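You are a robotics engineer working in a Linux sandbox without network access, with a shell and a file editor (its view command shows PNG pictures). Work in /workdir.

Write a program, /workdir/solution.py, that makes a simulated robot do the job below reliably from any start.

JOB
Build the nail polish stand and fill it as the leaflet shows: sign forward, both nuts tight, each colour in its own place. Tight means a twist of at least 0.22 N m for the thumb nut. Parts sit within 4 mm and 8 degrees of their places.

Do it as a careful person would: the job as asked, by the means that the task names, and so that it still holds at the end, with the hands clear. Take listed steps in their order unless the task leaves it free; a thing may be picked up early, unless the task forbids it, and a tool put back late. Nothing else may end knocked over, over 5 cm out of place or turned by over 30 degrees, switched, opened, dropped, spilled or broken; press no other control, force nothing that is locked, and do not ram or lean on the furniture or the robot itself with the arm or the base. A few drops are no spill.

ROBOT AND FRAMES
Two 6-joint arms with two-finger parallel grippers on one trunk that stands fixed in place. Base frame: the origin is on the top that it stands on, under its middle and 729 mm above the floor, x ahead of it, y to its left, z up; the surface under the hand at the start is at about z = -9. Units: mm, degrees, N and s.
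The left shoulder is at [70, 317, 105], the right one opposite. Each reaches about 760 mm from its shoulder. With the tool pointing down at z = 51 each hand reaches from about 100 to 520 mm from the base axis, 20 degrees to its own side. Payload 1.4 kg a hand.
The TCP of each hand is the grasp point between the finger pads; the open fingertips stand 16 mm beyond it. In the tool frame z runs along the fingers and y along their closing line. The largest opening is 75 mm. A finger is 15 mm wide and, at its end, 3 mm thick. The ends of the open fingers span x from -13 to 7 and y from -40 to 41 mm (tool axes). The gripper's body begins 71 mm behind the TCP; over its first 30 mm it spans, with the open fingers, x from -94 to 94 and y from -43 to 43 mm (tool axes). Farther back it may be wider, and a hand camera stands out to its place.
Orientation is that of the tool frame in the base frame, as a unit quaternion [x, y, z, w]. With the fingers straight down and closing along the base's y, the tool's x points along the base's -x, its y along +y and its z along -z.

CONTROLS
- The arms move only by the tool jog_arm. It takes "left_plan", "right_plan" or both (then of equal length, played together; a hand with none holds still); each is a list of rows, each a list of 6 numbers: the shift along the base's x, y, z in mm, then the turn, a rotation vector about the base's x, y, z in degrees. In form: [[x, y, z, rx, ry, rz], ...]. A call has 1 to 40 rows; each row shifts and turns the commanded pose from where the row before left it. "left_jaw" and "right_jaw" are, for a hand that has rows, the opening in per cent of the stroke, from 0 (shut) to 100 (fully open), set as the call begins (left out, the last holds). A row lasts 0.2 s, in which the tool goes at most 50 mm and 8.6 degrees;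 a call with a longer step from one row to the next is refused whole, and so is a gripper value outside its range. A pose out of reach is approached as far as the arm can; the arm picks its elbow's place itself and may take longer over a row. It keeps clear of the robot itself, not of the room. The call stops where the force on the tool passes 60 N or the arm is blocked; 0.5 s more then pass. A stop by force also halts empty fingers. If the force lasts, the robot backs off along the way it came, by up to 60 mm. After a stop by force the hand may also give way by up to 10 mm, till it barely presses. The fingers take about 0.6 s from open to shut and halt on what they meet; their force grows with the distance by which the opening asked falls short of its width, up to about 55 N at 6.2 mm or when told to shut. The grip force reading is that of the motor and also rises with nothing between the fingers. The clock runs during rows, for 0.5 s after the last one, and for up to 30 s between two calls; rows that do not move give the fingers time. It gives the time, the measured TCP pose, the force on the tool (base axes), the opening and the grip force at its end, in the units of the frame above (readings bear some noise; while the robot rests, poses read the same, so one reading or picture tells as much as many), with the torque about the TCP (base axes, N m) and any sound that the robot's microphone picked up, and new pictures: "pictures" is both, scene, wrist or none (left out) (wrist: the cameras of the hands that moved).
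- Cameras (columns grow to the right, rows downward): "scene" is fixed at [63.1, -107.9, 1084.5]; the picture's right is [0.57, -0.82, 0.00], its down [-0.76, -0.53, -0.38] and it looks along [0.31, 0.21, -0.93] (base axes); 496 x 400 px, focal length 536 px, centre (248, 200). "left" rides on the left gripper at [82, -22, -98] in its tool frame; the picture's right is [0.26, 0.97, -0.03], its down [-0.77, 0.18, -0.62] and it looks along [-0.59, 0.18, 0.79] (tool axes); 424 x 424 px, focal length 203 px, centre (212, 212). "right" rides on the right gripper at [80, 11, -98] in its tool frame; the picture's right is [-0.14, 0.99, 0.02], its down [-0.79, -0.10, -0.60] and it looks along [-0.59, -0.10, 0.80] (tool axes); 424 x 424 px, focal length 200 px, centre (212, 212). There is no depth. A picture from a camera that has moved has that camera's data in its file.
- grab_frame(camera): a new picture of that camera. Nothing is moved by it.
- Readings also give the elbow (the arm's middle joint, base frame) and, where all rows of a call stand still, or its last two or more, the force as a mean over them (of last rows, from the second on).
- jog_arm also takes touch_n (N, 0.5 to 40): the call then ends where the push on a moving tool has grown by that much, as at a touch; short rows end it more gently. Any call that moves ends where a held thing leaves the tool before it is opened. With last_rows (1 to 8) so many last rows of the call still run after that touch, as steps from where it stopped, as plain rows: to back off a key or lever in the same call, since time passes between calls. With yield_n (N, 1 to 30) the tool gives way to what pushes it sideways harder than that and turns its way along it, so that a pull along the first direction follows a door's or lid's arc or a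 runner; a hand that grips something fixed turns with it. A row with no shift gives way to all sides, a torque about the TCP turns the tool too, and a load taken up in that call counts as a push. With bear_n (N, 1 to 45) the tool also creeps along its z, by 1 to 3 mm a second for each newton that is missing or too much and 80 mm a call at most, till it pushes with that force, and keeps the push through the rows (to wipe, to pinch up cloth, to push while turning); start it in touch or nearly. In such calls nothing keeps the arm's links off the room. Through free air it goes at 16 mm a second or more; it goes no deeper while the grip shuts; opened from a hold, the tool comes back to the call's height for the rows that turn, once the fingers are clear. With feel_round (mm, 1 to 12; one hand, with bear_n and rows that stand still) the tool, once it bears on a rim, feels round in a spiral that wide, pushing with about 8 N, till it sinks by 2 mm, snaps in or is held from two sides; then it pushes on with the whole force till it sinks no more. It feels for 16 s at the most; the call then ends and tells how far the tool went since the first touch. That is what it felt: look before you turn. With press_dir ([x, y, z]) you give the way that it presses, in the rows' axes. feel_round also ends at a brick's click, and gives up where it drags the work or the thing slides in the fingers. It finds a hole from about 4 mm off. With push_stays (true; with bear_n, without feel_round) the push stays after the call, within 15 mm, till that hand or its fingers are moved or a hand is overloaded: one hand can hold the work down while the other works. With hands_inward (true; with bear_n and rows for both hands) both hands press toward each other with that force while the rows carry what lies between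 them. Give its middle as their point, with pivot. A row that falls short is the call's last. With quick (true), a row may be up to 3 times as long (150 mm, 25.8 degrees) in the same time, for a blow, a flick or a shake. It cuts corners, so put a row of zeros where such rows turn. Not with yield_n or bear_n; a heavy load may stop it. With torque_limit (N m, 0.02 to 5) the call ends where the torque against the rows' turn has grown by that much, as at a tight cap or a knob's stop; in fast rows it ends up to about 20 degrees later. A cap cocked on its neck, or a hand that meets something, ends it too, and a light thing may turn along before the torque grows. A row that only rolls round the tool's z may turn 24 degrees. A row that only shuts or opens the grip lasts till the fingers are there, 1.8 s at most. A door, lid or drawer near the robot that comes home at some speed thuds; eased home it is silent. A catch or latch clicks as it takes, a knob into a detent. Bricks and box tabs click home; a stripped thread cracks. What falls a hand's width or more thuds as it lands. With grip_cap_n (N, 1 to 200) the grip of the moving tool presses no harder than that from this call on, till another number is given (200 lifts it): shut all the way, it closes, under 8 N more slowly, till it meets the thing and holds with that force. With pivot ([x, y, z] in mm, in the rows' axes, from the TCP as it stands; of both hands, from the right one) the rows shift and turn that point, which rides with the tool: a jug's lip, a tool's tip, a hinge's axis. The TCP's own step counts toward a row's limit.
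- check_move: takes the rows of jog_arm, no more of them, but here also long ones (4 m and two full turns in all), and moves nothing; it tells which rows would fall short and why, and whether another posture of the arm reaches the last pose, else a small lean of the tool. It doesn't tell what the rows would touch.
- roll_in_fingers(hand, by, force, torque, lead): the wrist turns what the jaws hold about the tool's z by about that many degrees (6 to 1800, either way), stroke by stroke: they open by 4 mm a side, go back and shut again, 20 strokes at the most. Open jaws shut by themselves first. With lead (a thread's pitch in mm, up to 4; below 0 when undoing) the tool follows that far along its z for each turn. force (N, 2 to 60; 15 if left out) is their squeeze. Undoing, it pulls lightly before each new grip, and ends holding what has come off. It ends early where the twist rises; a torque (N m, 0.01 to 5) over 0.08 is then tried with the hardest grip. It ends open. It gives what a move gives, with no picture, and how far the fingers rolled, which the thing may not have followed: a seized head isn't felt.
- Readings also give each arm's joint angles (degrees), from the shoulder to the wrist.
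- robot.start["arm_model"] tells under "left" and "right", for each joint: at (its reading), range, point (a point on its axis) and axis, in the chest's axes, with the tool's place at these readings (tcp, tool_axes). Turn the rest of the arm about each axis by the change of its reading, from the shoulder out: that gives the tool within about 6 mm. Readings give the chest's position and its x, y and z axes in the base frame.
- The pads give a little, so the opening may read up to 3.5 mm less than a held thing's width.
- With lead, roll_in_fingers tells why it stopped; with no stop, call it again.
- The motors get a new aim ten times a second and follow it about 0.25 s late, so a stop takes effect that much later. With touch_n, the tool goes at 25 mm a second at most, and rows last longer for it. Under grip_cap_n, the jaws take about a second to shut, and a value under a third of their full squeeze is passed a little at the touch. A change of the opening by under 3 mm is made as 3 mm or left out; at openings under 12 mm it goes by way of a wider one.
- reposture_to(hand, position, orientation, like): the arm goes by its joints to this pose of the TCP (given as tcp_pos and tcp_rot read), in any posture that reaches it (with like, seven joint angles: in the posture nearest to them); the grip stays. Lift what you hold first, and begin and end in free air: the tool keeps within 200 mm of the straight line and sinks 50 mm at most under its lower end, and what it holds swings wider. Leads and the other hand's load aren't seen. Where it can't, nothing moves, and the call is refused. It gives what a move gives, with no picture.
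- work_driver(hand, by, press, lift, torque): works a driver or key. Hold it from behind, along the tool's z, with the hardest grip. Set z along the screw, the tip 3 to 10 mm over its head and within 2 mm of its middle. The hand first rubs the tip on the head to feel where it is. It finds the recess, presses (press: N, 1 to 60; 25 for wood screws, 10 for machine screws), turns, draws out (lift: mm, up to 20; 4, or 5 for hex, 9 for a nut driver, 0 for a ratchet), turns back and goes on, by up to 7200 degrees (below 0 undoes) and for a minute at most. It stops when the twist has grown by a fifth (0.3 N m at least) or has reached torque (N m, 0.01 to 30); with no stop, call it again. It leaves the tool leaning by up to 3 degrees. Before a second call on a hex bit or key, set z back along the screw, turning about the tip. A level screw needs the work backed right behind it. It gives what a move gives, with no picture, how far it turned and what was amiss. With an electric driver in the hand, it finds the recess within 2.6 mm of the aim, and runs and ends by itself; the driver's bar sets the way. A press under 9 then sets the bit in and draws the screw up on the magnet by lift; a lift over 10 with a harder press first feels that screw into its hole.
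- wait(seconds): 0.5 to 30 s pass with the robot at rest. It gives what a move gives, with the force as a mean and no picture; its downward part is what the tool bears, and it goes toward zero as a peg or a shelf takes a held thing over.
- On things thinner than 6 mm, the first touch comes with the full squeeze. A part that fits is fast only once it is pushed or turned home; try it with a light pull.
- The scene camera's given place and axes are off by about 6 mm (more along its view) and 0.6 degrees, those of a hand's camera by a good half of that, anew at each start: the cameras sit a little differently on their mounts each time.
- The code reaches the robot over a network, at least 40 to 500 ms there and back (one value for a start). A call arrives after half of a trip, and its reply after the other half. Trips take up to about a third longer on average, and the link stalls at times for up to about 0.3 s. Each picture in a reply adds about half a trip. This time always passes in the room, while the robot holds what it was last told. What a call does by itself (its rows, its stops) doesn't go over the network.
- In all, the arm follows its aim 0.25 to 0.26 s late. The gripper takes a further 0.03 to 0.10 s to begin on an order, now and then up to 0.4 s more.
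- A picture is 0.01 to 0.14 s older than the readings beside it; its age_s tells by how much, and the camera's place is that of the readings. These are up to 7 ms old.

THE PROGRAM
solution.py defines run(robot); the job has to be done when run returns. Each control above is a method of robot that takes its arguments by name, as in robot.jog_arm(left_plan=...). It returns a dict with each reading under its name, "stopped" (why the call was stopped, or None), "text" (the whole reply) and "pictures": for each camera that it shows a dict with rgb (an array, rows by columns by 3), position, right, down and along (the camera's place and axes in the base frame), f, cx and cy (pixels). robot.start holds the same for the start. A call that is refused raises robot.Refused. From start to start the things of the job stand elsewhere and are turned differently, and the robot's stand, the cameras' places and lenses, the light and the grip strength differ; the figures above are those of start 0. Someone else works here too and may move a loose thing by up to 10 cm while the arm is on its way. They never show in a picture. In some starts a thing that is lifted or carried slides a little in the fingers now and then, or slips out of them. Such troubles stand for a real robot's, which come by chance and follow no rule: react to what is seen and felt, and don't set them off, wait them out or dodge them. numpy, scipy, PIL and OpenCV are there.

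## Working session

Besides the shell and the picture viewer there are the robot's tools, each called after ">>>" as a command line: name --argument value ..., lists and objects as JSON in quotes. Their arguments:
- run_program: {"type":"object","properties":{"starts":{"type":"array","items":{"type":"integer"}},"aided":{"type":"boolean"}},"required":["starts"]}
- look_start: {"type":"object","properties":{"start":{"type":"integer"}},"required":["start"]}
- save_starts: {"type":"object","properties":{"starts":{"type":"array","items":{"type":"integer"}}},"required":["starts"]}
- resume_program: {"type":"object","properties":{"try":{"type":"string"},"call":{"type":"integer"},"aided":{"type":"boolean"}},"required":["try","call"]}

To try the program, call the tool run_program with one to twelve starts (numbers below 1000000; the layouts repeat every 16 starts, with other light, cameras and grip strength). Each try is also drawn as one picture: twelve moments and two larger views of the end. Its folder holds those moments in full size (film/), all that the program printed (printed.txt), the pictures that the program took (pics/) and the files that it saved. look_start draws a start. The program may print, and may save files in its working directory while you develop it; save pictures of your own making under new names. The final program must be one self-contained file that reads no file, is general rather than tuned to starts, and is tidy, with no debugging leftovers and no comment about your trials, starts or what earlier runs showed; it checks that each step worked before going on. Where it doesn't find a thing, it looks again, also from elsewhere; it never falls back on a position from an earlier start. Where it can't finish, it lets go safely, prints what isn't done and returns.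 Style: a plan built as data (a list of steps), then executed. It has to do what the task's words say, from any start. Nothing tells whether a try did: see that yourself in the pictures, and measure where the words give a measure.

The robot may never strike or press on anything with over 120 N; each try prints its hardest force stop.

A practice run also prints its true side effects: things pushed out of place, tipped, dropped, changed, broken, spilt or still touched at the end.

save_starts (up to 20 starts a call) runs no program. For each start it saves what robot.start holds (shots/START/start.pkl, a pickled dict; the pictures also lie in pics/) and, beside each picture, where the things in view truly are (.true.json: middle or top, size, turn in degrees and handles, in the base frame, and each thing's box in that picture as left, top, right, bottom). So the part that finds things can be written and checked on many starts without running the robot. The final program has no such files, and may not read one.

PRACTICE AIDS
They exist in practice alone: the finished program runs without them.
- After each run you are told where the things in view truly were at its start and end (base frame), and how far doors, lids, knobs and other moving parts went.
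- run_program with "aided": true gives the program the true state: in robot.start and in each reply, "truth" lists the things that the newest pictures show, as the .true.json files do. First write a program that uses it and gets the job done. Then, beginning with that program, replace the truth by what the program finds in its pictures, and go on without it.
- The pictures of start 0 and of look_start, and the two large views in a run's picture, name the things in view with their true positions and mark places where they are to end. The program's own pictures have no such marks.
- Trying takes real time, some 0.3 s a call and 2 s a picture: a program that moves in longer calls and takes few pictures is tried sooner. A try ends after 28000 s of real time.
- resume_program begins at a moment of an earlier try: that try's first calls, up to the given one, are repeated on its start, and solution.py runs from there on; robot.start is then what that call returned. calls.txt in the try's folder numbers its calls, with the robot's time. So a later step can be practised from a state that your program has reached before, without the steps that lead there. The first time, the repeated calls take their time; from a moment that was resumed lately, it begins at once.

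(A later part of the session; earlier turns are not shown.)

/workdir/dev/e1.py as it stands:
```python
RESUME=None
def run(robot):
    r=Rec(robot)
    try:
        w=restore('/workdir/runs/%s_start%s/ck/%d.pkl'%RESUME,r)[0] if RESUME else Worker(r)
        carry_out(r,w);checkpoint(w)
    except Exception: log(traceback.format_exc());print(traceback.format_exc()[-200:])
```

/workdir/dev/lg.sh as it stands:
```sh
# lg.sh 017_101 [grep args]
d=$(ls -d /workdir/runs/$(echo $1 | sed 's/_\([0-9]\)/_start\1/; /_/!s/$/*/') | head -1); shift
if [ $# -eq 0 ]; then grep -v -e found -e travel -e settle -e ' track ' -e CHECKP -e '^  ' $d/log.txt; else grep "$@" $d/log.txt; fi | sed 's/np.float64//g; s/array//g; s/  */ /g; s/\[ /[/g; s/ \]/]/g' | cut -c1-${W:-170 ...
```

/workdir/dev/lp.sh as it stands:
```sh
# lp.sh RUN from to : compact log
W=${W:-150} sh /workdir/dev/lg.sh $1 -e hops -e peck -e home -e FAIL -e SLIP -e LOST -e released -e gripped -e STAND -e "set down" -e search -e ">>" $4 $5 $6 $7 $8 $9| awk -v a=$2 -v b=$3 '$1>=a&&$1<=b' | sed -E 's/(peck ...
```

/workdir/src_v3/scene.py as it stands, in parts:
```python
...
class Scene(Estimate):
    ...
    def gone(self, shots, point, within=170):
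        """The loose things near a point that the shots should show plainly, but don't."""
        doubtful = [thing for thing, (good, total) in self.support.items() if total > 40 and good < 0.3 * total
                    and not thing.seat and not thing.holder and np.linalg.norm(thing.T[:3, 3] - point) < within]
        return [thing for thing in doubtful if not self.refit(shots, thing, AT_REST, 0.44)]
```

>>> run_program --starts '[144,146,147,149,150,151,152,153,154,157,158,159]'

```text
start 144: the program ran to its end; ended at 7236 s after 2987 calls; force stops 0; side effects: none; picture: runs/030_start144/film.png
truly, at the start (base frame, mm): stepped side middle [393.0, 267.0, 92.0], turned 12.0 degrees; stepped side middle [424.0, 255.0, 85.0], turned 6.0 degrees; polish shelf middle [303.0, -195.0, 18.0], turned 98.0 degrees; polish shelf middle [383.0, -162.0, 18.0], turned 95.0 degrees; polish shelf middle [473.0, -143.0, 18.0], turned -82.0 degrees; header sign middle [545.0, -130.0, 34.0], turned -89.0 degrees; display polish bottle middle [393.0, 384.0, 37.0], turned 37.0 degrees; display polish bottle middle [327.0, 475.0, 37.0], turned 44.0 degrees; display polish bottle middle [358.0, 523.0, 37.0], turned 131.0 degrees; display polish bottle middle [236.0, 484.0, 37.0], turned 154.0 degrees; display polish bottle middle [323.0, 433.0, 37.0], turned -95.0 degrees; display polish bottle middle [117.0, 440.0, 37.0], turned 28.0 degrees; display polish bottle middle [396.0, 479.0, 37.0], turned -54.0 degrees; display polish bottle middle [114.0, 395.0, 37.0], turned -89.0 degrees; display polish bottle middle [245.0, 559.0, 37.0], turned 115.0 degrees; display polish bottle middle [281.0, 419.0, 37.0], turned 127.0 degrees
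truly, at the end (base frame, mm): stepped side middle [227.0, 342.0, 101.0], turned -78.0 degrees; stepped side middle [268.0, 145.0, 101.0], turned -78.0 degrees; polish shelf middle [196.0, 233.0, 50.0], turned 102.0 degrees; polish shelf middle [239.0, 242.0, 75.0], turned 102.0 degrees; polish shelf middle [282.0, 251.0, 100.0], turned -78.0 degrees; header sign middle [313.0, 257.0, 186.0], turned -78.0 degrees; display polish bottle middle [393.0, 384.0, 37.0], turned 37.0 degrees; display polish bottle middle [327.0, 475.0, 37.0], turned 44.0 degrees; display polish bottle middle [358.0, 523.0, 37.0], turned 131.0 degrees; display polish bottle middle [236.0, 484.0, 37.0], turned 154.0 degrees; display polish bottle middle [323.0, 433.0, 37.0], turned -95.0 degrees; display polish bottle middle [117.0, 440.0, 37.0], turned 28.0 degrees; display polish bottle middle [396.0, 479.0, 37.0], turned -54.0 degrees; display polish bottle middle [114.0, 395.0, 37.0], turned -89.0 degrees; display polish bottle middle [245.0, 559.0, 37.0], turned 115.0 degrees; display polish bottle middle [281.0, 419.0, 37.0], turned 127.0 degrees
Trying to tighten the left nut: the nut does not come tight.
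A nut is tight at 0.39 N m.
Trying to put on the right nut: stopped in row 9 (left hand): the held thing left the tool; the commanded pose is now the measured one.
Trying to put on the right nut: a nut is nowhere to be seen.
Trying to put on the right nut: the right arm has no free way.
Trying to put on the right nut: a nut is nowhere to be seen.
Trying to put on the right nut: a nut is nowhere to be seen.
Trying to put on the right nut: a nut is nowhere to be seen.
Trying to put on the right nut: left hand would fall short: row 9 (row 9: the arm would meet the robot's body; short by 7.0 mm and 2.0 degrees; no clear posture reaches the last pose from here; it does with the tool turned by [-13.0, 7.0, -5.0] degrees about the base axes).
Trying to put on the right nut: a nut is not where it was.
Trying to put on the right nut: the right arm has no free way.
Trying to put on the right nut: right hand would fall short: row 27, 28 (row 27: the arm would meet the other arm; short by 7.0 mm and 1.0 degrees; no clear posture reaches the last pose from here).
Not done: put on the right nut; tighten the right nut; fill pocket 1 of the back row; fill pocket 2 of the back row; fill pocket 3 of the back row; fill pocket 4 of the back row; fill pocket 1 of the middle row; fill pocket 2 of the middle row; fill pocket 3 of the middle row; fill pocket 4 of the middle row; fill pocket 1 of the front row; fill pocket 2 of the front row; fill pocket 3 of the front row; fill pocket 4 of the front row; check the filled stand.

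start 146: the program ran to its end; ended at 1653 s after 909 calls; force stops 0; side effects: none; picture: runs/030_start146/film.png
truly, at the start (base frame, mm): stepped side middle [425.0, 160.0, 89.0], turned -1.0 degrees; stepped side middle [464.0, 155.0, 89.0], turned -6.0 degrees; polish shelf middle [248.0, -273.0, 23.0], turned 79.0 degrees; polish shelf middle [339.0, -264.0, 23.0], turned 90.0 degrees; polish shelf middle [397.0, -281.0, 23.0], turned 87.0 degrees; header sign middle [474.0, -249.0, 38.0], turned 84.0 degrees; display polish bottle middle [203.0, 467.0, 42.0], turned -100.0 degrees; display polish bottle middle [327.0, 371.0, 42.0], turned 144.0 degrees; display polish bottle middle [241.0, 400.0, 42.0], turned 133.0 degrees; display polish bottle middle [197.0, 396.0, 42.0], turned 66.0 degrees; display polish bottle middle [325.0, 412.0, 42.0], turned 108.0 degrees; display polish bottle middle [430.0, 439.0, 42.0], turned -79.0 degrees; display polish bottle middle [378.0, 489.0, 42.0], turned -1.0 degrees; display polish bottle middle [397.0, 340.0, 42.0], turned -164.0 degrees; display polish bottle middle [495.0, 375.0, 42.0], turned 99.0 degrees; display polish bottle middle [374.0, 409.0, 42.0], turned -38.0 degrees
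truly, at the end (base frame, mm): stepped side middle [290.0, 274.0, 105.0], turned -91.0 degrees; stepped side middle [287.0, 74.0, 105.0], turned -91.0 degrees; polish shelf middle [236.0, 175.0, 55.0], turned 89.0 degrees; polish shelf middle [279.0, 174.0, 80.0], turned 89.0 degrees; polish shelf middle [324.0, 173.0, 105.0], turned 89.0 degrees; header sign middle [355.0, 173.0, 190.0], turned -91.0 degrees; display polish bottle middle [238.0, 242.0, 88.0], turned -142.0 degrees; display polish bottle middle [236.0, 197.0, 88.0], turned 135.0 degrees; display polish bottle middle [235.0, 152.0, 88.0], turned 98.0 degrees; display polish bottle middle [234.0, 107.0, 88.0], turned -2.0 degrees; display polish bottle middle [281.0, 241.0, 113.0], turned 123.0 degrees; display polish bottle middle [280.0, 196.0, 113.0], turned -105.0 degrees; display polish bottle middle [279.0, 151.0, 113.0], turned -30.0 degrees; display polish bottle middle [278.0, 106.0, 113.0], turned -143.0 degrees; display polish bottle middle [326.0, 240.0, 138.0], turned 55.0 degrees; display polish bottle middle [325.0, 195.0, 138.0], turned -58.0 degrees
A nut is tight at 0.40 N m.
A nut is tight at 0.39 N m.
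ile "solution.py", line 2350, in sits_in
    straight = off[2, 2] if len(SYMMETRY[thing.name]) > 1 else min(off[0, 0], off[2, 2])
                                ~~~~~~~~^^^^^^^^^^^^
KeyError: 'base'

start 147: the program ran to its end; ended at 1693 s after 862 calls; force stops 0; side effects: none; picture: runs/030_start147/film.png
truly, at the start (base frame, mm): stepped side middle [397.0, 107.0, 84.0], turned 2.0 degrees; stepped side middle [456.0, 115.0, 84.0], turned 4.0 degrees; polish shelf middle [285.0, -308.0, 18.0], turned 88.0 degrees; polish shelf middle [354.0, -331.0, 18.0], turned -97.0 degrees; polish shelf middle [433.0, -319.0, 18.0], turned 92.0 degrees; header sign middle [496.0, -296.0, 33.0], turned 100.0 degrees; display polish bottle middle [421.0, 449.0, 37.0], turned 19.0 degrees; display polish bottle middle [387.0, 262.0, 37.0], turned 64.0 degrees; display polish bottle middle [262.0, 391.0, 37.0], turned 27.0 degrees; display polish bottle middle [405.0, 353.0, 37.0], turned 90.0 degrees; display polish bottle middle [454.0, 294.0, 37.0], turned 118.0 degrees; display polish bottle middle [180.0, 295.0, 37.0], turned 128.0 degrees; display polish bottle middle [340.0, 421.0, 37.0], turned 58.0 degrees; display polish bottle middle [317.0, 376.0, 37.0], turned 2.0 degrees; display polish bottle middle [266.0, 284.0, 37.0], turned -1.0 degrees; display polish bottle middle [460.0, 380.0, 37.0], turned 24.0 degrees
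truly, at the end (base frame, mm): stepped side middle [273.0, 220.0, 100.0], turned -88.0 degrees; stepped side middle [280.0, 20.0, 100.0], turned -88.0 degrees; polish shelf middle [223.0, 118.0, 50.0], turned -88.0 degrees; polish shelf middle [267.0, 120.0, 75.0], turned 92.0 degrees; polish shelf middle [312.0, 121.0, 100.0], turned -88.0 degrees; header sign middle [342.0, 122.0, 185.0], turned -88.0 degrees; display polish bottle middle [221.0, 186.0, 83.0], turned -13.0 degrees; display polish bottle middle [223.0, 140.0, 83.0], turned -57.0 degrees; display polish bottle middle [224.0, 95.0, 83.0], turned 1.0 degrees; display polish bottle middle [225.0, 51.0, 83.0], turned 84.0 degrees; display polish bottle middle [266.0, 188.0, 108.0], turned 117.0 degrees; display polish bottle middle [268.0, 143.0, 108.0], turned 83.0 degrees; display polish bottle middle [268.0, 98.0, 108.0], turned 30.0 degrees; display polish bottle middle [270.0, 52.0, 108.0], turned -5.0 degrees; display polish bottle middle [310.0, 190.0, 133.0], turned 41.0 degrees; display polish bottle middle [311.0, 143.0, 133.0], turned 9.0 degrees
A nut is tight at 0.42 N m.
A nut is tight at 0.39 N m.
ile "solution.py", line 2350, in sits_in
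    straight = off[2, 2] if len(SYMMETRY[thing.name]) > 1 else min(off[0, 0], off[2, 2])
                                ~~~~~~~~^^^^^^^^^^^^
KeyError: 'base'

start 149: the program ran to its end; ended at 1692 s after 924 calls; force stops 0; side effects: none; picture: runs/030_start149/film.png
truly, at the start (base frame, mm): stepped side middle [440.0, 62.0, 87.0], turned -12.0 degrees; stepped side middle [520.0, 51.0, 87.0], turned -12.0 degrees; polish shelf middle [229.0, -306.0, 21.0], turned 83.0 degrees; polish shelf middle [304.0, -344.0, 21.0], turned 70.0 degrees; polish shelf middle [375.0, -345.0, 21.0], turned 72.0 degrees; header sign middle [453.0, -346.0, 36.0], turned 70.0 degrees; display polish bottle middle [528.0, 168.0, 40.0], turned -57.0 degrees; display polish bottle middle [309.0, 432.0, 40.0], turned -167.0 degrees; display polish bottle middle [349.0, 300.0, 40.0], turned 128.0 degrees; display polish bottle middle [512.0, 208.0, 40.0], turned 175.0 degrees; display polish bottle middle [469.0, 182.0, 40.0], turned -152.0 degrees; display polish bottle middle [289.0, 321.0, 40.0], turned 119.0 degrees; display polish bottle middle [453.0, 396.0, 40.0], turned 30.0 degrees; display polish bottle middle [444.0, 282.0, 40.0], turned -119.0 degrees; display polish bottle middle [527.0, 295.0, 40.0], turned 13.0 degrees; display polish bottle middle [417.0, 324.0, 40.0], turned -42.0 degrees
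truly, at the end (base frame, mm): stepped side middle [348.0, 201.0, 103.0], turned -102.0 degrees; stepped side middle [307.0, 5.0, 103.0], turned -102.0 degrees; polish shelf middle [362.0, 95.0, 102.0], turned 78.0 degrees; polish shelf middle [318.0, 104.0, 77.0], turned 78.0 degrees; polish shelf middle [275.0, 113.0, 52.0], turned 78.0 degrees; header sign middle [393.0, 90.0, 188.0], turned -102.0 degrees; display polish bottle middle [289.0, 180.0, 85.0], turned -13.0 degrees; display polish bottle middle [280.0, 135.0, 85.0], turned 164.0 degrees; display polish bottle middle [271.0, 91.0, 85.0], turned 112.0 degrees; display polish bottle middle [262.0, 47.0, 85.0], turned -164.0 degrees; display polish bottle middle [332.0, 170.0, 110.0], turned -30.0 degrees; display polish bottle middle [322.0, 126.0, 110.0], turned 101.0 degrees; display polish bottle middle [314.0, 82.0, 110.0], turned 2.0 degrees; display polish bottle middle [304.0, 38.0, 110.0], turned -119.0 degrees; display polish bottle middle [377.0, 160.0, 135.0], turned -1.0 degrees; display polish bottle middle [367.0, 116.0, 135.0], turned -71.0 degrees
A nut is tight at 0.46 N m.
A nut is tight at 0.40 N m.
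ile "solution.py", line 2350, in sits_in
    straight = off[2, 2] if len(SYMMETRY[thing.name]) > 1 else min(off[0, 0], off[2, 2])
                                ~~~~~~~~^^^^^^^^^^^^
KeyError: 'base'

start 150: the program ran to its end; ended at 1757 s after 896 calls; force stops 0; side effects: none; picture: runs/030_start150/film.png
truly, at the start (base frame, mm): stepped side middle [409.0, 164.0, 86.0], turned 5.0 degrees; stepped side middle [475.0, 170.0, 86.0], turned 5.0 degrees; polish shelf middle [295.0, -288.0, 19.0], turned 104.0 degrees; polish shelf middle [369.0, -267.0, 19.0], turned 95.0 degrees; polish shelf middle [445.0, -274.0, 19.0], turned 88.0 degrees; header sign middle [503.0, -283.0, 35.0], turned 85.0 degrees; display polish bottle middle [435.0, 480.0, 38.0], turned -116.0 degrees; display polish bottle middle [447.0, 397.0, 38.0], turned -122.0 degrees; display polish bottle middle [253.0, 410.0, 38.0], turned -98.0 degrees; display polish bottle middle [181.0, 334.0, 38.0], turned -96.0 degrees; display polish bottle middle [403.0, 286.0, 38.0], turned 113.0 degrees; display polish bottle middle [374.0, 487.0, 38.0], turned -142.0 degrees; display polish bottle middle [434.0, 344.0, 38.0], turned 162.0 degrees; display polish bottle middle [340.0, 324.0, 38.0], turned 46.0 degrees; display polish bottle middle [166.0, 472.0, 38.0], turned 122.0 degrees; display polish bottle middle [337.0, 401.0, 38.0], turned -56.0 degrees
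truly, at the end (base frame, mm): stepped side middle [262.0, 263.0, 102.0], turned -85.0 degrees; stepped side middle [280.0, 63.0, 102.0], turned -85.0 degrees; polish shelf middle [217.0, 158.0, 51.0], turned -85.0 degrees; polish shelf middle [261.0, 162.0, 76.0], turned 95.0 degrees; polish shelf middle [305.0, 166.0, 101.0], turned -85.0 degrees; header sign middle [337.0, 169.0, 187.0], turned -85.0 degrees; display polish bottle middle [212.0, 224.0, 84.0], turned -141.0 degrees; display polish bottle middle [215.0, 179.0, 84.0], turned -130.0 degrees; display polish bottle middle [220.0, 135.0, 84.0], turned -125.0 degrees; display polish bottle middle [223.0, 90.0, 84.0], turned 73.0 degrees; display polish bottle middle [255.0, 230.0, 109.0], turned 140.0 degrees; display polish bottle middle [258.0, 184.0, 109.0], turned -174.0 degrees; display polish bottle middle [262.0, 139.0, 109.0], turned 164.0 degrees; display polish bottle middle [267.0, 94.0, 109.0], turned 124.0 degrees; display polish bottle middle [298.0, 232.0, 134.0], turned 18.0 degrees; display polish bottle middle [302.0, 187.0, 134.0], turned -81.0 degrees
A nut is tight at 0.44 N m.
A nut is tight at 0.38 N m.
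ile "solution.py", line 2350, in sits_in
    straight = off[2, 2] if len(SYMMETRY[thing.name]) > 1 else min(off[0, 0], off[2, 2])
                                ~~~~~~~~^^^^^^^^^^^^
KeyError: 'base'

start 151: the program ran to its end; ended at 1760 s after 909 calls; force stops 0; side effects: none; picture: runs/030_start151/film.png
truly, at the start (base frame, mm): stepped side middle [423.0, 140.0, 93.0], turned -5.0 degrees; stepped side middle [470.0, 154.0, 93.0], turned -7.0 degrees; polish shelf middle [226.0, -282.0, 27.0], turned 77.0 degrees; polish shelf middle [302.0, -294.0, 27.0], turned 84.0 degrees; polish shelf middle [381.0, -293.0, 27.0], turned 86.0 degrees; header sign middle [450.0, -272.0, 42.0], turned 78.0 degrees; display polish bottle middle [345.0, 392.0, 46.0], turned 16.0 degrees; display polish bottle middle [245.0, 492.0, 46.0], turned 138.0 degrees; display polish bottle middle [353.0, 334.0, 46.0], turned -81.0 degrees; display polish bottle middle [482.0, 464.0, 46.0], turned 150.0 degrees; display polish bottle middle [250.0, 398.0, 46.0], turned -115.0 degrees; display polish bottle middle [442.0, 240.0, 46.0], turned 179.0 degrees; display polish bottle middle [503.0, 328.0, 46.0], turned -134.0 degrees; display polish bottle middle [273.0, 455.0, 46.0], turned 72.0 degrees; display polish bottle middle [430.0, 448.0, 46.0], turned -86.0 degrees; display polish bottle middle [381.0, 435.0, 46.0], turned -146.0 degrees
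truly, at the end (base frame, mm): stepped side middle [297.0, 264.0, 109.0], turned -95.0 degrees; stepped side middle [278.0, 65.0, 109.0], turned -96.0 degrees; polish shelf middle [234.0, 170.0, 59.0], turned 85.0 degrees; polish shelf middle [278.0, 165.0, 84.0], turned 85.0 degrees; polish shelf middle [322.0, 161.0, 109.0], turned 85.0 degrees; header sign middle [354.0, 158.0, 194.0], turned -95.0 degrees; display polish bottle middle [241.0, 237.0, 92.0], turned 1.0 degrees; display polish bottle middle [236.0, 191.0, 92.0], turned 76.0 degrees; display polish bottle middle [232.0, 147.0, 92.0], turned -91.0 degrees; display polish bottle middle [229.0, 102.0, 92.0], turned 121.0 degrees; display polish bottle middle [284.0, 232.0, 117.0], turned -174.0 degrees; display polish bottle middle [279.0, 187.0, 117.0], turned -107.0 degrees; display polish bottle middle [276.0, 142.0, 117.0], turned -133.0 degrees; display polish bottle middle [271.0, 97.0, 117.0], turned 27.0 degrees; display polish bottle middle [329.0, 227.0, 142.0], turned -69.0 degrees; display polish bottle middle [325.0, 183.0, 142.0], turned 170.0 degrees
A nut is tight at 0.39 N m.
A nut is tight at 0.44 N m.
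ile "solution.py", line 2350, in sits_in
    straight = off[2, 2] if len(SYMMETRY[thing.name]) > 1 else min(off[0, 0], off[2, 2])
                                ~~~~~~~~^^^^^^^^^^^^
KeyError: 'base'

start 152: the program ran to its end; ended at 1781 s after 904 calls; force stops 0; side effects: none; picture: runs/030_start152/film.png
truly, at the start (base frame, mm): stepped side middle [421.0, 150.0, 85.0], turned -1.0 degrees; stepped side middle [483.0, 149.0, 85.0], turned -1.0 degrees; polish shelf middle [237.0, -279.0, 19.0], turned 74.0 degrees; polish shelf middle [337.0, -274.0, 19.0], turned 89.0 degrees; polish shelf middle [394.0, -293.0, 19.0], turned 91.0 degrees; header sign middle [468.0, -285.0, 34.0], turned 80.0 degrees; display polish bottle middle [246.0, 488.0, 38.0], turned 130.0 degrees; display polish bottle middle [487.0, 393.0, 38.0], turned -66.0 degrees; display polish bottle middle [345.0, 313.0, 38.0], turned 124.0 degrees; display polish bottle middle [200.0, 422.0, 38.0], turned 64.0 degrees; display polish bottle middle [454.0, 287.0, 38.0], turned -163.0 degrees; display polish bottle middle [195.0, 491.0, 38.0], turned -39.0 degrees; display polish bottle middle [190.0, 361.0, 38.0], turned 54.0 degrees; display polish bottle middle [370.0, 380.0, 38.0], turned 12.0 degrees; display polish bottle middle [477.0, 462.0, 38.0], turned 137.0 degrees; display polish bottle middle [440.0, 360.0, 38.0], turned 10.0 degrees
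truly, at the end (base frame, mm): stepped side middle [286.0, 264.0, 101.0], turned -91.0 degrees; stepped side middle [283.0, 64.0, 101.0], turned -91.0 degrees; polish shelf middle [232.0, 165.0, 51.0], turned 89.0 degrees; polish shelf middle [320.0, 163.0, 101.0], turned 89.0 degrees; polish shelf middle [275.0, 164.0, 76.0], turned 89.0 degrees; header sign middle [352.0, 163.0, 186.0], turned -91.0 degrees; display polish bottle middle [233.0, 232.0, 84.0], turned 88.0 degrees; display polish bottle middle [233.0, 187.0, 84.0], turned -84.0 degrees; display polish bottle middle [231.0, 142.0, 84.0], turned -180.0 degrees; display polish bottle middle [231.0, 96.0, 84.0], turned -10.0 degrees; display polish bottle middle [277.0, 231.0, 109.0], turned -145.0 degrees; display polish bottle middle [276.0, 186.0, 109.0], turned -102.0 degrees; display polish bottle middle [276.0, 142.0, 109.0], turned -18.0 degrees; display polish bottle middle [275.0, 96.0, 109.0], turned -5.0 degrees; display polish bottle middle [321.0, 230.0, 134.0], turned 91.0 degrees; display polish bottle middle [321.0, 185.0, 134.0], turned -53.0 degrees
A nut is tight at 0.44 N m.
A nut is tight at 0.42 N m.
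ile "solution.py", line 2350, in sits_in
    straight = off[2, 2] if len(SYMMETRY[thing.name]) > 1 else min(off[0, 0], off[2, 2])
                                ~~~~~~~~^^^^^^^^^^^^
KeyError: 'base'

start 153: the program ran to its end; ended at 2005 s after 967 calls; force stops 0; side effects: none; picture: runs/030_start153/film.png
truly, at the start (base frame, mm): stepped side middle [427.0, 223.0, 92.0], turned 5.0 degrees; stepped side middle [484.0, 228.0, 92.0], turned 5.0 degrees; polish shelf middle [298.0, -216.0, 26.0], turned 101.0 degrees; polish shelf middle [375.0, -213.0, 26.0], turned -81.0 degrees; polish shelf middle [445.0, -199.0, 26.0], turned 93.0 degrees; header sign middle [530.0, -198.0, 41.0], turned 81.0 degrees; display polish bottle middle [374.0, 377.0, 45.0], turned 177.0 degrees; display polish bottle middle [469.0, 383.0, 45.0], turned 143.0 degrees; display polish bottle middle [456.0, 556.0, 45.0], turned -24.0 degrees; display polish bottle middle [192.0, 612.0, 11.0], turned 0.0 degrees; display polish bottle middle [394.0, 428.0, 45.0], turned -166.0 degrees; display polish bottle middle [259.0, 417.0, 45.0], turned 139.0 degrees; display polish bottle middle [203.0, 433.0, 45.0], turned 175.0 degrees; display polish bottle middle [242.0, 469.0, 45.0], turned -57.0 degrees; display polish bottle middle [392.0, 531.0, 45.0], turned 116.0 degrees; display polish bottle middle [300.0, 525.0, 45.0], turned -15.0 degrees
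truly, at the end (base frame, mm): stepped side middle [281.0, 324.0, 108.0], turned -85.0 degrees; stepped side middle [297.0, 124.0, 108.0], turned -86.0 degrees; polish shelf middle [236.0, 220.0, 57.0], turned 95.0 degrees; polish shelf middle [280.0, 223.0, 82.0], turned -86.0 degrees; polish shelf middle [324.0, 226.0, 107.0], turned 94.0 degrees; header sign middle [356.0, 229.0, 193.0], turned -86.0 degrees; display polish bottle middle [231.0, 288.0, 90.0], turned -163.0 degrees; display polish bottle middle [234.0, 243.0, 90.0], turned 165.0 degrees; display polish bottle middle [238.0, 198.0, 90.0], turned -50.0 degrees; display polish bottle middle [241.0, 153.0, 90.0], turned 5.0 degrees; display polish bottle middle [275.0, 290.0, 115.0], turned -180.0 degrees; display polish bottle middle [279.0, 246.0, 115.0], turned 112.0 degrees; display polish bottle middle [282.0, 200.0, 115.0], turned 121.0 degrees; display polish bottle middle [286.0, 156.0, 115.0], turned -92.0 degrees; display polish bottle middle [320.0, 294.0, 140.0], turned 67.0 degrees; display polish bottle middle [323.0, 248.0, 140.0], turned -26.0 degrees
A nut is tight at 0.39 N m.
A nut is tight at 0.49 N m.
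ile "solution.py", line 2350, in sits_in
    straight = off[2, 2] if len(SYMMETRY[thing.name]) > 1 else min(off[0, 0], off[2, 2])
                                ~~~~~~~~^^^^^^^^^^^^
KeyError: 'base'

start 154: the program ran to its end; ended at 2748 s after 1204 calls; force stops 0; side effects: none; picture: runs/030_start154/film.png
truly, at the start (base frame, mm): stepped side middle [465.0, 76.0, 88.0], turned 0.0 degrees; stepped side middle [492.0, 93.0, 88.0], turned -4.0 degrees; polish shelf middle [276.0, -322.0, 22.0], turned 87.0 degrees; polish shelf middle [340.0, -327.0, 22.0], turned 87.0 degrees; polish shelf middle [408.0, -347.0, 22.0], turned 86.0 degrees; header sign middle [462.0, -345.0, 37.0], turned 87.0 degrees; display polish bottle middle [436.0, 205.0, 41.0], turned -27.0 degrees; display polish bottle middle [339.0, 283.0, 41.0], turned 15.0 degrees; display polish bottle middle [508.0, 341.0, 41.0], turned -57.0 degrees; display polish bottle middle [251.0, 313.0, 41.0], turned -75.0 degrees; display polish bottle middle [425.0, 286.0, 41.0], turned 165.0 degrees; display polish bottle middle [245.0, 505.0, 8.0], turned -3.0 degrees; display polish bottle middle [438.0, 359.0, 41.0], turned 173.0 degrees; display polish bottle middle [359.0, 421.0, 41.0], turned -173.0 degrees; display polish bottle middle [530.0, 493.0, 7.0], turned 177.0 degrees; display polish bottle middle [361.0, 354.0, 41.0], turned 13.0 degrees
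truly, at the end (base frame, mm): stepped side middle [318.0, 213.0, 104.0], turned -93.0 degrees; stepped side middle [308.0, 13.0, 104.0], turned -93.0 degrees; polish shelf middle [304.0, 113.0, 78.0], turned -93.0 degrees; polish shelf middle [260.0, 115.0, 53.0], turned -93.0 degrees; polish shelf middle [347.0, 111.0, 103.0], turned 87.0 degrees; header sign middle [380.0, 109.0, 189.0], turned -93.0 degrees; display polish bottle middle [264.0, 184.0, 86.0], turned 115.0 degrees; display polish bottle middle [261.0, 137.0, 86.0], turned 3.0 degrees; display polish bottle middle [258.0, 92.0, 86.0], turned -66.0 degrees; display polish bottle middle [256.0, 47.0, 86.0], turned -107.0 degrees; display polish bottle middle [308.0, 180.0, 111.0], turned 169.0 degrees; display polish bottle middle [306.0, 135.0, 111.0], turned -103.0 degrees; display polish bottle middle [302.0, 90.0, 111.0], turned 157.0 degrees; display polish bottle middle [299.0, 45.0, 111.0], turned 156.0 degrees; display polish bottle middle [351.0, 177.0, 136.0], turned 112.0 degrees; display polish bottle middle [349.0, 132.0, 136.0], turned 17.0 degrees
A nut is tight at 0.40 N m.
A nut is tight at 0.38 N m.
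ile "solution.py", line 2350, in sits_in
    straight = off[2, 2] if len(SYMMETRY[thing.name]) > 1 else min(off[0, 0], off[2, 2])
                                ~~~~~~~~^^^^^^^^^^^^
KeyError: 'base'

start 157: the program ran to its end; ended at 705 s after 252 calls; force stops 0; side effects: none; picture: runs/030_start157/film.png
truly, at the start (base frame, mm): stepped side middle [388.0, 262.0, 92.0], turned 14.0 degrees; stepped side middle [448.0, 278.0, 92.0], turned 14.0 degrees; polish shelf middle [343.0, -194.0, 26.0], turned 104.0 degrees; polish shelf middle [418.0, -169.0, 26.0], turned 104.0 degrees; polish shelf middle [479.0, -170.0, 26.0], turned 101.0 degrees; header sign middle [558.0, -151.0, 41.0], turned 90.0 degrees; display polish bottle middle [342.0, 449.0, 45.0], turned 128.0 degrees; display polish bottle middle [263.0, 501.0, 45.0], turned -147.0 degrees; display polish bottle middle [388.0, 436.0, 45.0], turned -21.0 degrees; display polish bottle middle [187.0, 492.0, 45.0], turned -34.0 degrees; display polish bottle middle [210.0, 421.0, 45.0], turned 54.0 degrees; display polish bottle middle [271.0, 648.0, 12.0], turned -168.0 degrees; display polish bottle middle [253.0, 417.0, 45.0], turned 69.0 degrees; display polish bottle middle [240.0, 558.0, 45.0], turned 20.0 degrees; display polish bottle middle [122.0, 395.0, 45.0], turned -65.0 degrees; display polish bottle middle [155.0, 540.0, 45.0], turned -176.0 degrees
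truly, at the end (base frame, mm): stepped side middle [390.0, 253.0, 101.0], turned 14.0 degrees; stepped side middle [448.0, 278.0, 92.0], turned 14.0 degrees; polish shelf middle [343.0, -194.0, 26.0], turned 104.0 degrees; polish shelf middle [418.0, -169.0, 26.0], turned 104.0 degrees; polish shelf middle [479.0, -170.0, 26.0], turned 101.0 degrees; header sign middle [558.0, -151.0, 41.0], turned 90.0 degrees; display polish bottle middle [342.0, 449.0, 45.0], turned 128.0 degrees; display polish bottle middle [388.0, 436.0, 45.0], turned -21.0 degrees; display polish bottle middle [412.0, 375.0, 45.0], turned 147.0 degrees; display polish bottle middle [385.0, 489.0, 45.0], turned 162.0 degrees; thumb nut middle [482.0, -9.0, 17.0], turned -71.0 degrees; thumb nut middle [429.0, 131.0, 17.0], turned -49.0 degrees; polish stand base middle [252.0, 240.0, 26.0], turned -76.0 degrees; polish stand leaflet middle [551.0, 412.0, 131.0], turned -76.0 degrees; polish stand board middle [333.0, 145.0, 12.0], turned -76.0 degrees
Trying to fit the left side: the side does not go in.
Trying to fit the left side: the side does not go in.
Trying to fit the left side: the side does not go in.
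Trying to fit the left side: the side does not go in.
Trying to fit the left side: the side does not go in.
Trying to fit the left side: the side does not go in.
Trying to fit the left side: the side does not go in.
Trying to fit the left side: the side does not go in.
Trying to fit the left side: the side does not go in.
Trying to fit the left side: the side does not go in.
Trying to take the hands clear: a side is not where it was.
Not done: fit the left side; fit the right side; read the colours from the leaflet; fit the front shelf; fit the middle shelf; fit the back shelf; fit the sign; check that the sign faces forward; put on the left nut; tighten the left nut; put on the right nut; tighten the right nut; fill pocket 1 of the back row; fill pocket 2 of the back row; fill pocket 3 of the back row; fill pocket 4 of the back row; fill pocket 1 of the middle row; fill pocket 2 of the middle row; fill pocket 3 of the middle row; fill pocket 4 of the middle row; fill pocket 1 of the front row; fill pocket 2 of the front row; fill pocket 3 of the front row; fill pocket 4 of the front row; check the filled stand.

start 158: the program ran to its end; ended at 1316 s after 662 calls; force stops 0; side effects: none; picture: runs/030_start158/film.png
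truly, at the start (base frame, mm): stepped side middle [383.0, 256.0, 90.0], turned 12.0 degrees; stepped side middle [452.0, 271.0, 90.0], turned 12.0 degrees; polish shelf middle [334.0, -200.0, 24.0], turned 109.0 degrees; polish shelf middle [391.0, -158.0, 24.0], turned 107.0 degrees; polish shelf middle [467.0, -160.0, 24.0], turned 102.0 degrees; header sign middle [526.0, -157.0, 39.0], turned -79.0 degrees; display polish bottle middle [416.0, 371.0, 43.0], turned 158.0 degrees; display polish bottle middle [356.0, 376.0, 43.0], turned 100.0 degrees; display polish bottle middle [309.0, 423.0, 43.0], turned 127.0 degrees; display polish bottle middle [228.0, 488.0, 43.0], turned -164.0 degrees; display polish bottle middle [130.0, 535.0, 43.0], turned -101.0 degrees; display polish bottle middle [351.0, 575.0, 43.0], turned 91.0 degrees; display polish bottle middle [296.0, 558.0, 43.0], turned 42.0 degrees; display polish bottle middle [171.0, 534.0, 43.0], turned 102.0 degrees; display polish bottle middle [196.0, 398.0, 43.0], turned 76.0 degrees; display polish bottle middle [231.0, 436.0, 43.0], turned 17.0 degrees
truly, at the end (base frame, mm): stepped side middle [226.0, 338.0, 106.0], turned -78.0 degrees; stepped side middle [267.0, 142.0, 106.0], turned -78.0 degrees; polish shelf middle [195.0, 229.0, 56.0], turned 101.0 degrees; polish shelf middle [238.0, 238.0, 81.0], turned 102.0 degrees; polish shelf middle [281.0, 247.0, 106.0], turned 102.0 degrees; header sign middle [313.0, 254.0, 191.0], turned -78.0 degrees; display polish bottle middle [416.0, 371.0, 43.0], turned 158.0 degrees; display polish bottle middle [356.0, 376.0, 43.0], turned 100.0 degrees; display polish bottle middle [309.0, 423.0, 43.0], turned 127.0 degrees; display polish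 bottle middle [228.0, 488.0, 43.0], turned -164.0 degrees; display polish bottle middle [130.0, 535.0, 43.0], turned -101.0 degrees; display polish bottle middle [351.0, 575.0, 43.0], turned 91.0 degrees; display polish bottle middle [296.0, 558.0, 43.0], turned 42.0 degrees; display polish bottle middle [171.0, 534.0, 43.0], turned 102.0 degrees; display polish bottle middle [196.0, 398.0, 43.0], turned 76.0 degrees; display polish bottle middle [231.0, 436.0, 43.0], turned 17.0 degrees
Trying to fit the back shelf: stopped in row 9 (left hand): the held thing left the tool; the commanded pose is now the measured one.
Trying to fit the sign: the sign slipped in the fingers.
A nut is tight at 0.40 N m.
Trying to put on the right nut: stopped in row 5 (left hand): the held thing left the tool; the commanded pose is now the measured one.
Trying to put on the right nut: no grip brings the nut to its place.
Trying to put on the right nut: no grip brings the nut to its place.
Trying to put on the right nut: no grip brings the nut to its place.
Trying to put on the right nut: no grip brings the nut to its place.
Trying to put on the right nut: no grip brings the nut to its place.
Trying to put on the right nut: no grip brings the nut to its place.
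Trying to put on the right nut: no grip brings the nut to its place.
Trying to put on the right nut: no grip brings the nut to its place.
Trying to put on the right nut: no grip brings the nut to its place.
Not done: put on the right nut; tighten the right nut; fill pocket 1 of the back row; fill pocket 2 of the back row; fill pocket 3 of the back row; fill pocket 4 of the back row; fill pocket 1 of the middle row; fill pocket 2 of the middle row; fill pocket 3 of the middle row; fill pocket 4 of the middle row; fill pocket 1 of the front row; fill pocket 2 of the front row; fill pocket 3 of the front row; fill pocket 4 of the front row; check the filled stand.

start 159: the program ran to its end; ended at 2079 s after 921 calls; force stops 0; side effects: none; picture: runs/030_start159/film.png
truly, at the start (base frame, mm): stepped side middle [426.0, 102.0, 87.0], turned -15.0 degrees; stepped side middle [506.0, 87.0, 87.0], turned -10.0 degrees; polish shelf middle [232.0, -267.0, 21.0], turned 80.0 degrees; polish shelf middle [308.0, -288.0, 21.0], turned -97.0 degrees; polish shelf middle [370.0, -321.0, 21.0], turned 80.0 degrees; header sign middle [417.0, -339.0, 36.0], turned -102.0 degrees; display polish bottle middle [514.0, 422.0, 40.0], turned -104.0 degrees; display polish bottle middle [382.0, 289.0, 40.0], turned -113.0 degrees; display polish bottle middle [308.0, 338.0, 40.0], turned -81.0 degrees; display polish bottle middle [548.0, 292.0, 40.0], turned 5.0 degrees; display polish bottle middle [303.0, 292.0, 40.0], turned 104.0 degrees; display polish bottle middle [447.0, 359.0, 40.0], turned 145.0 degrees; display polish bottle middle [319.0, 462.0, 40.0], turned -34.0 degrees; display polish bottle middle [360.0, 401.0, 40.0], turned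 107.0 degrees; display polish bottle middle [464.0, 426.0, 40.0], turned -5.0 degrees; display polish bottle middle [536.0, 347.0, 40.0], turned -101.0 degrees
truly, at the end (base frame, mm): stepped side middle [329.0, 230.0, 103.0], turned -100.0 degrees; stepped side middle [295.0, 33.0, 103.0], turned -100.0 degrees; polish shelf middle [303.0, 133.0, 78.0], turned 80.0 degrees; polish shelf middle [259.0, 141.0, 53.0], turned -100.0 degrees; polish shelf middle [347.0, 125.0, 103.0], turned -100.0 degrees; header sign middle [378.0, 120.0, 188.0], turned -100.0 degrees; display polish bottle middle [271.0, 206.0, 86.0], turned -134.0 degrees; display polish bottle middle [263.0, 162.0, 86.0], turned -117.0 degrees; display polish bottle middle [255.0, 118.0, 86.0], turned 39.0 degrees; display polish bottle middle [248.0, 73.0, 86.0], turned -100.0 degrees; display polish bottle middle [315.0, 199.0, 111.0], turned -7.0 degrees; display polish bottle middle [306.0, 155.0, 111.0], turned 102.0 degrees; display polish bottle middle [299.0, 110.0, 111.0], turned 128.0 degrees; display polish bottle middle [292.0, 66.0, 111.0], turned -77.0 degrees; display polish bottle middle [359.0, 191.0, 136.0], turned 80.0 degrees; display polish bottle middle [351.0, 147.0, 136.0], turned -31.0 degrees
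Trying to fit the right side: the side slipped in the fingers.
A nut is tight at 0.46 N m.
A nut is tight at 0.42 N m.
ile "solution.py", line 2350, in sits_in
    straight = off[2, 2] if len(SYMMETRY[thing.name]) > 1 else min(off[0, 0], off[2, 2])
                                ~~~~~~~~^^^^^^^^^^^^
KeyError: 'base'
```

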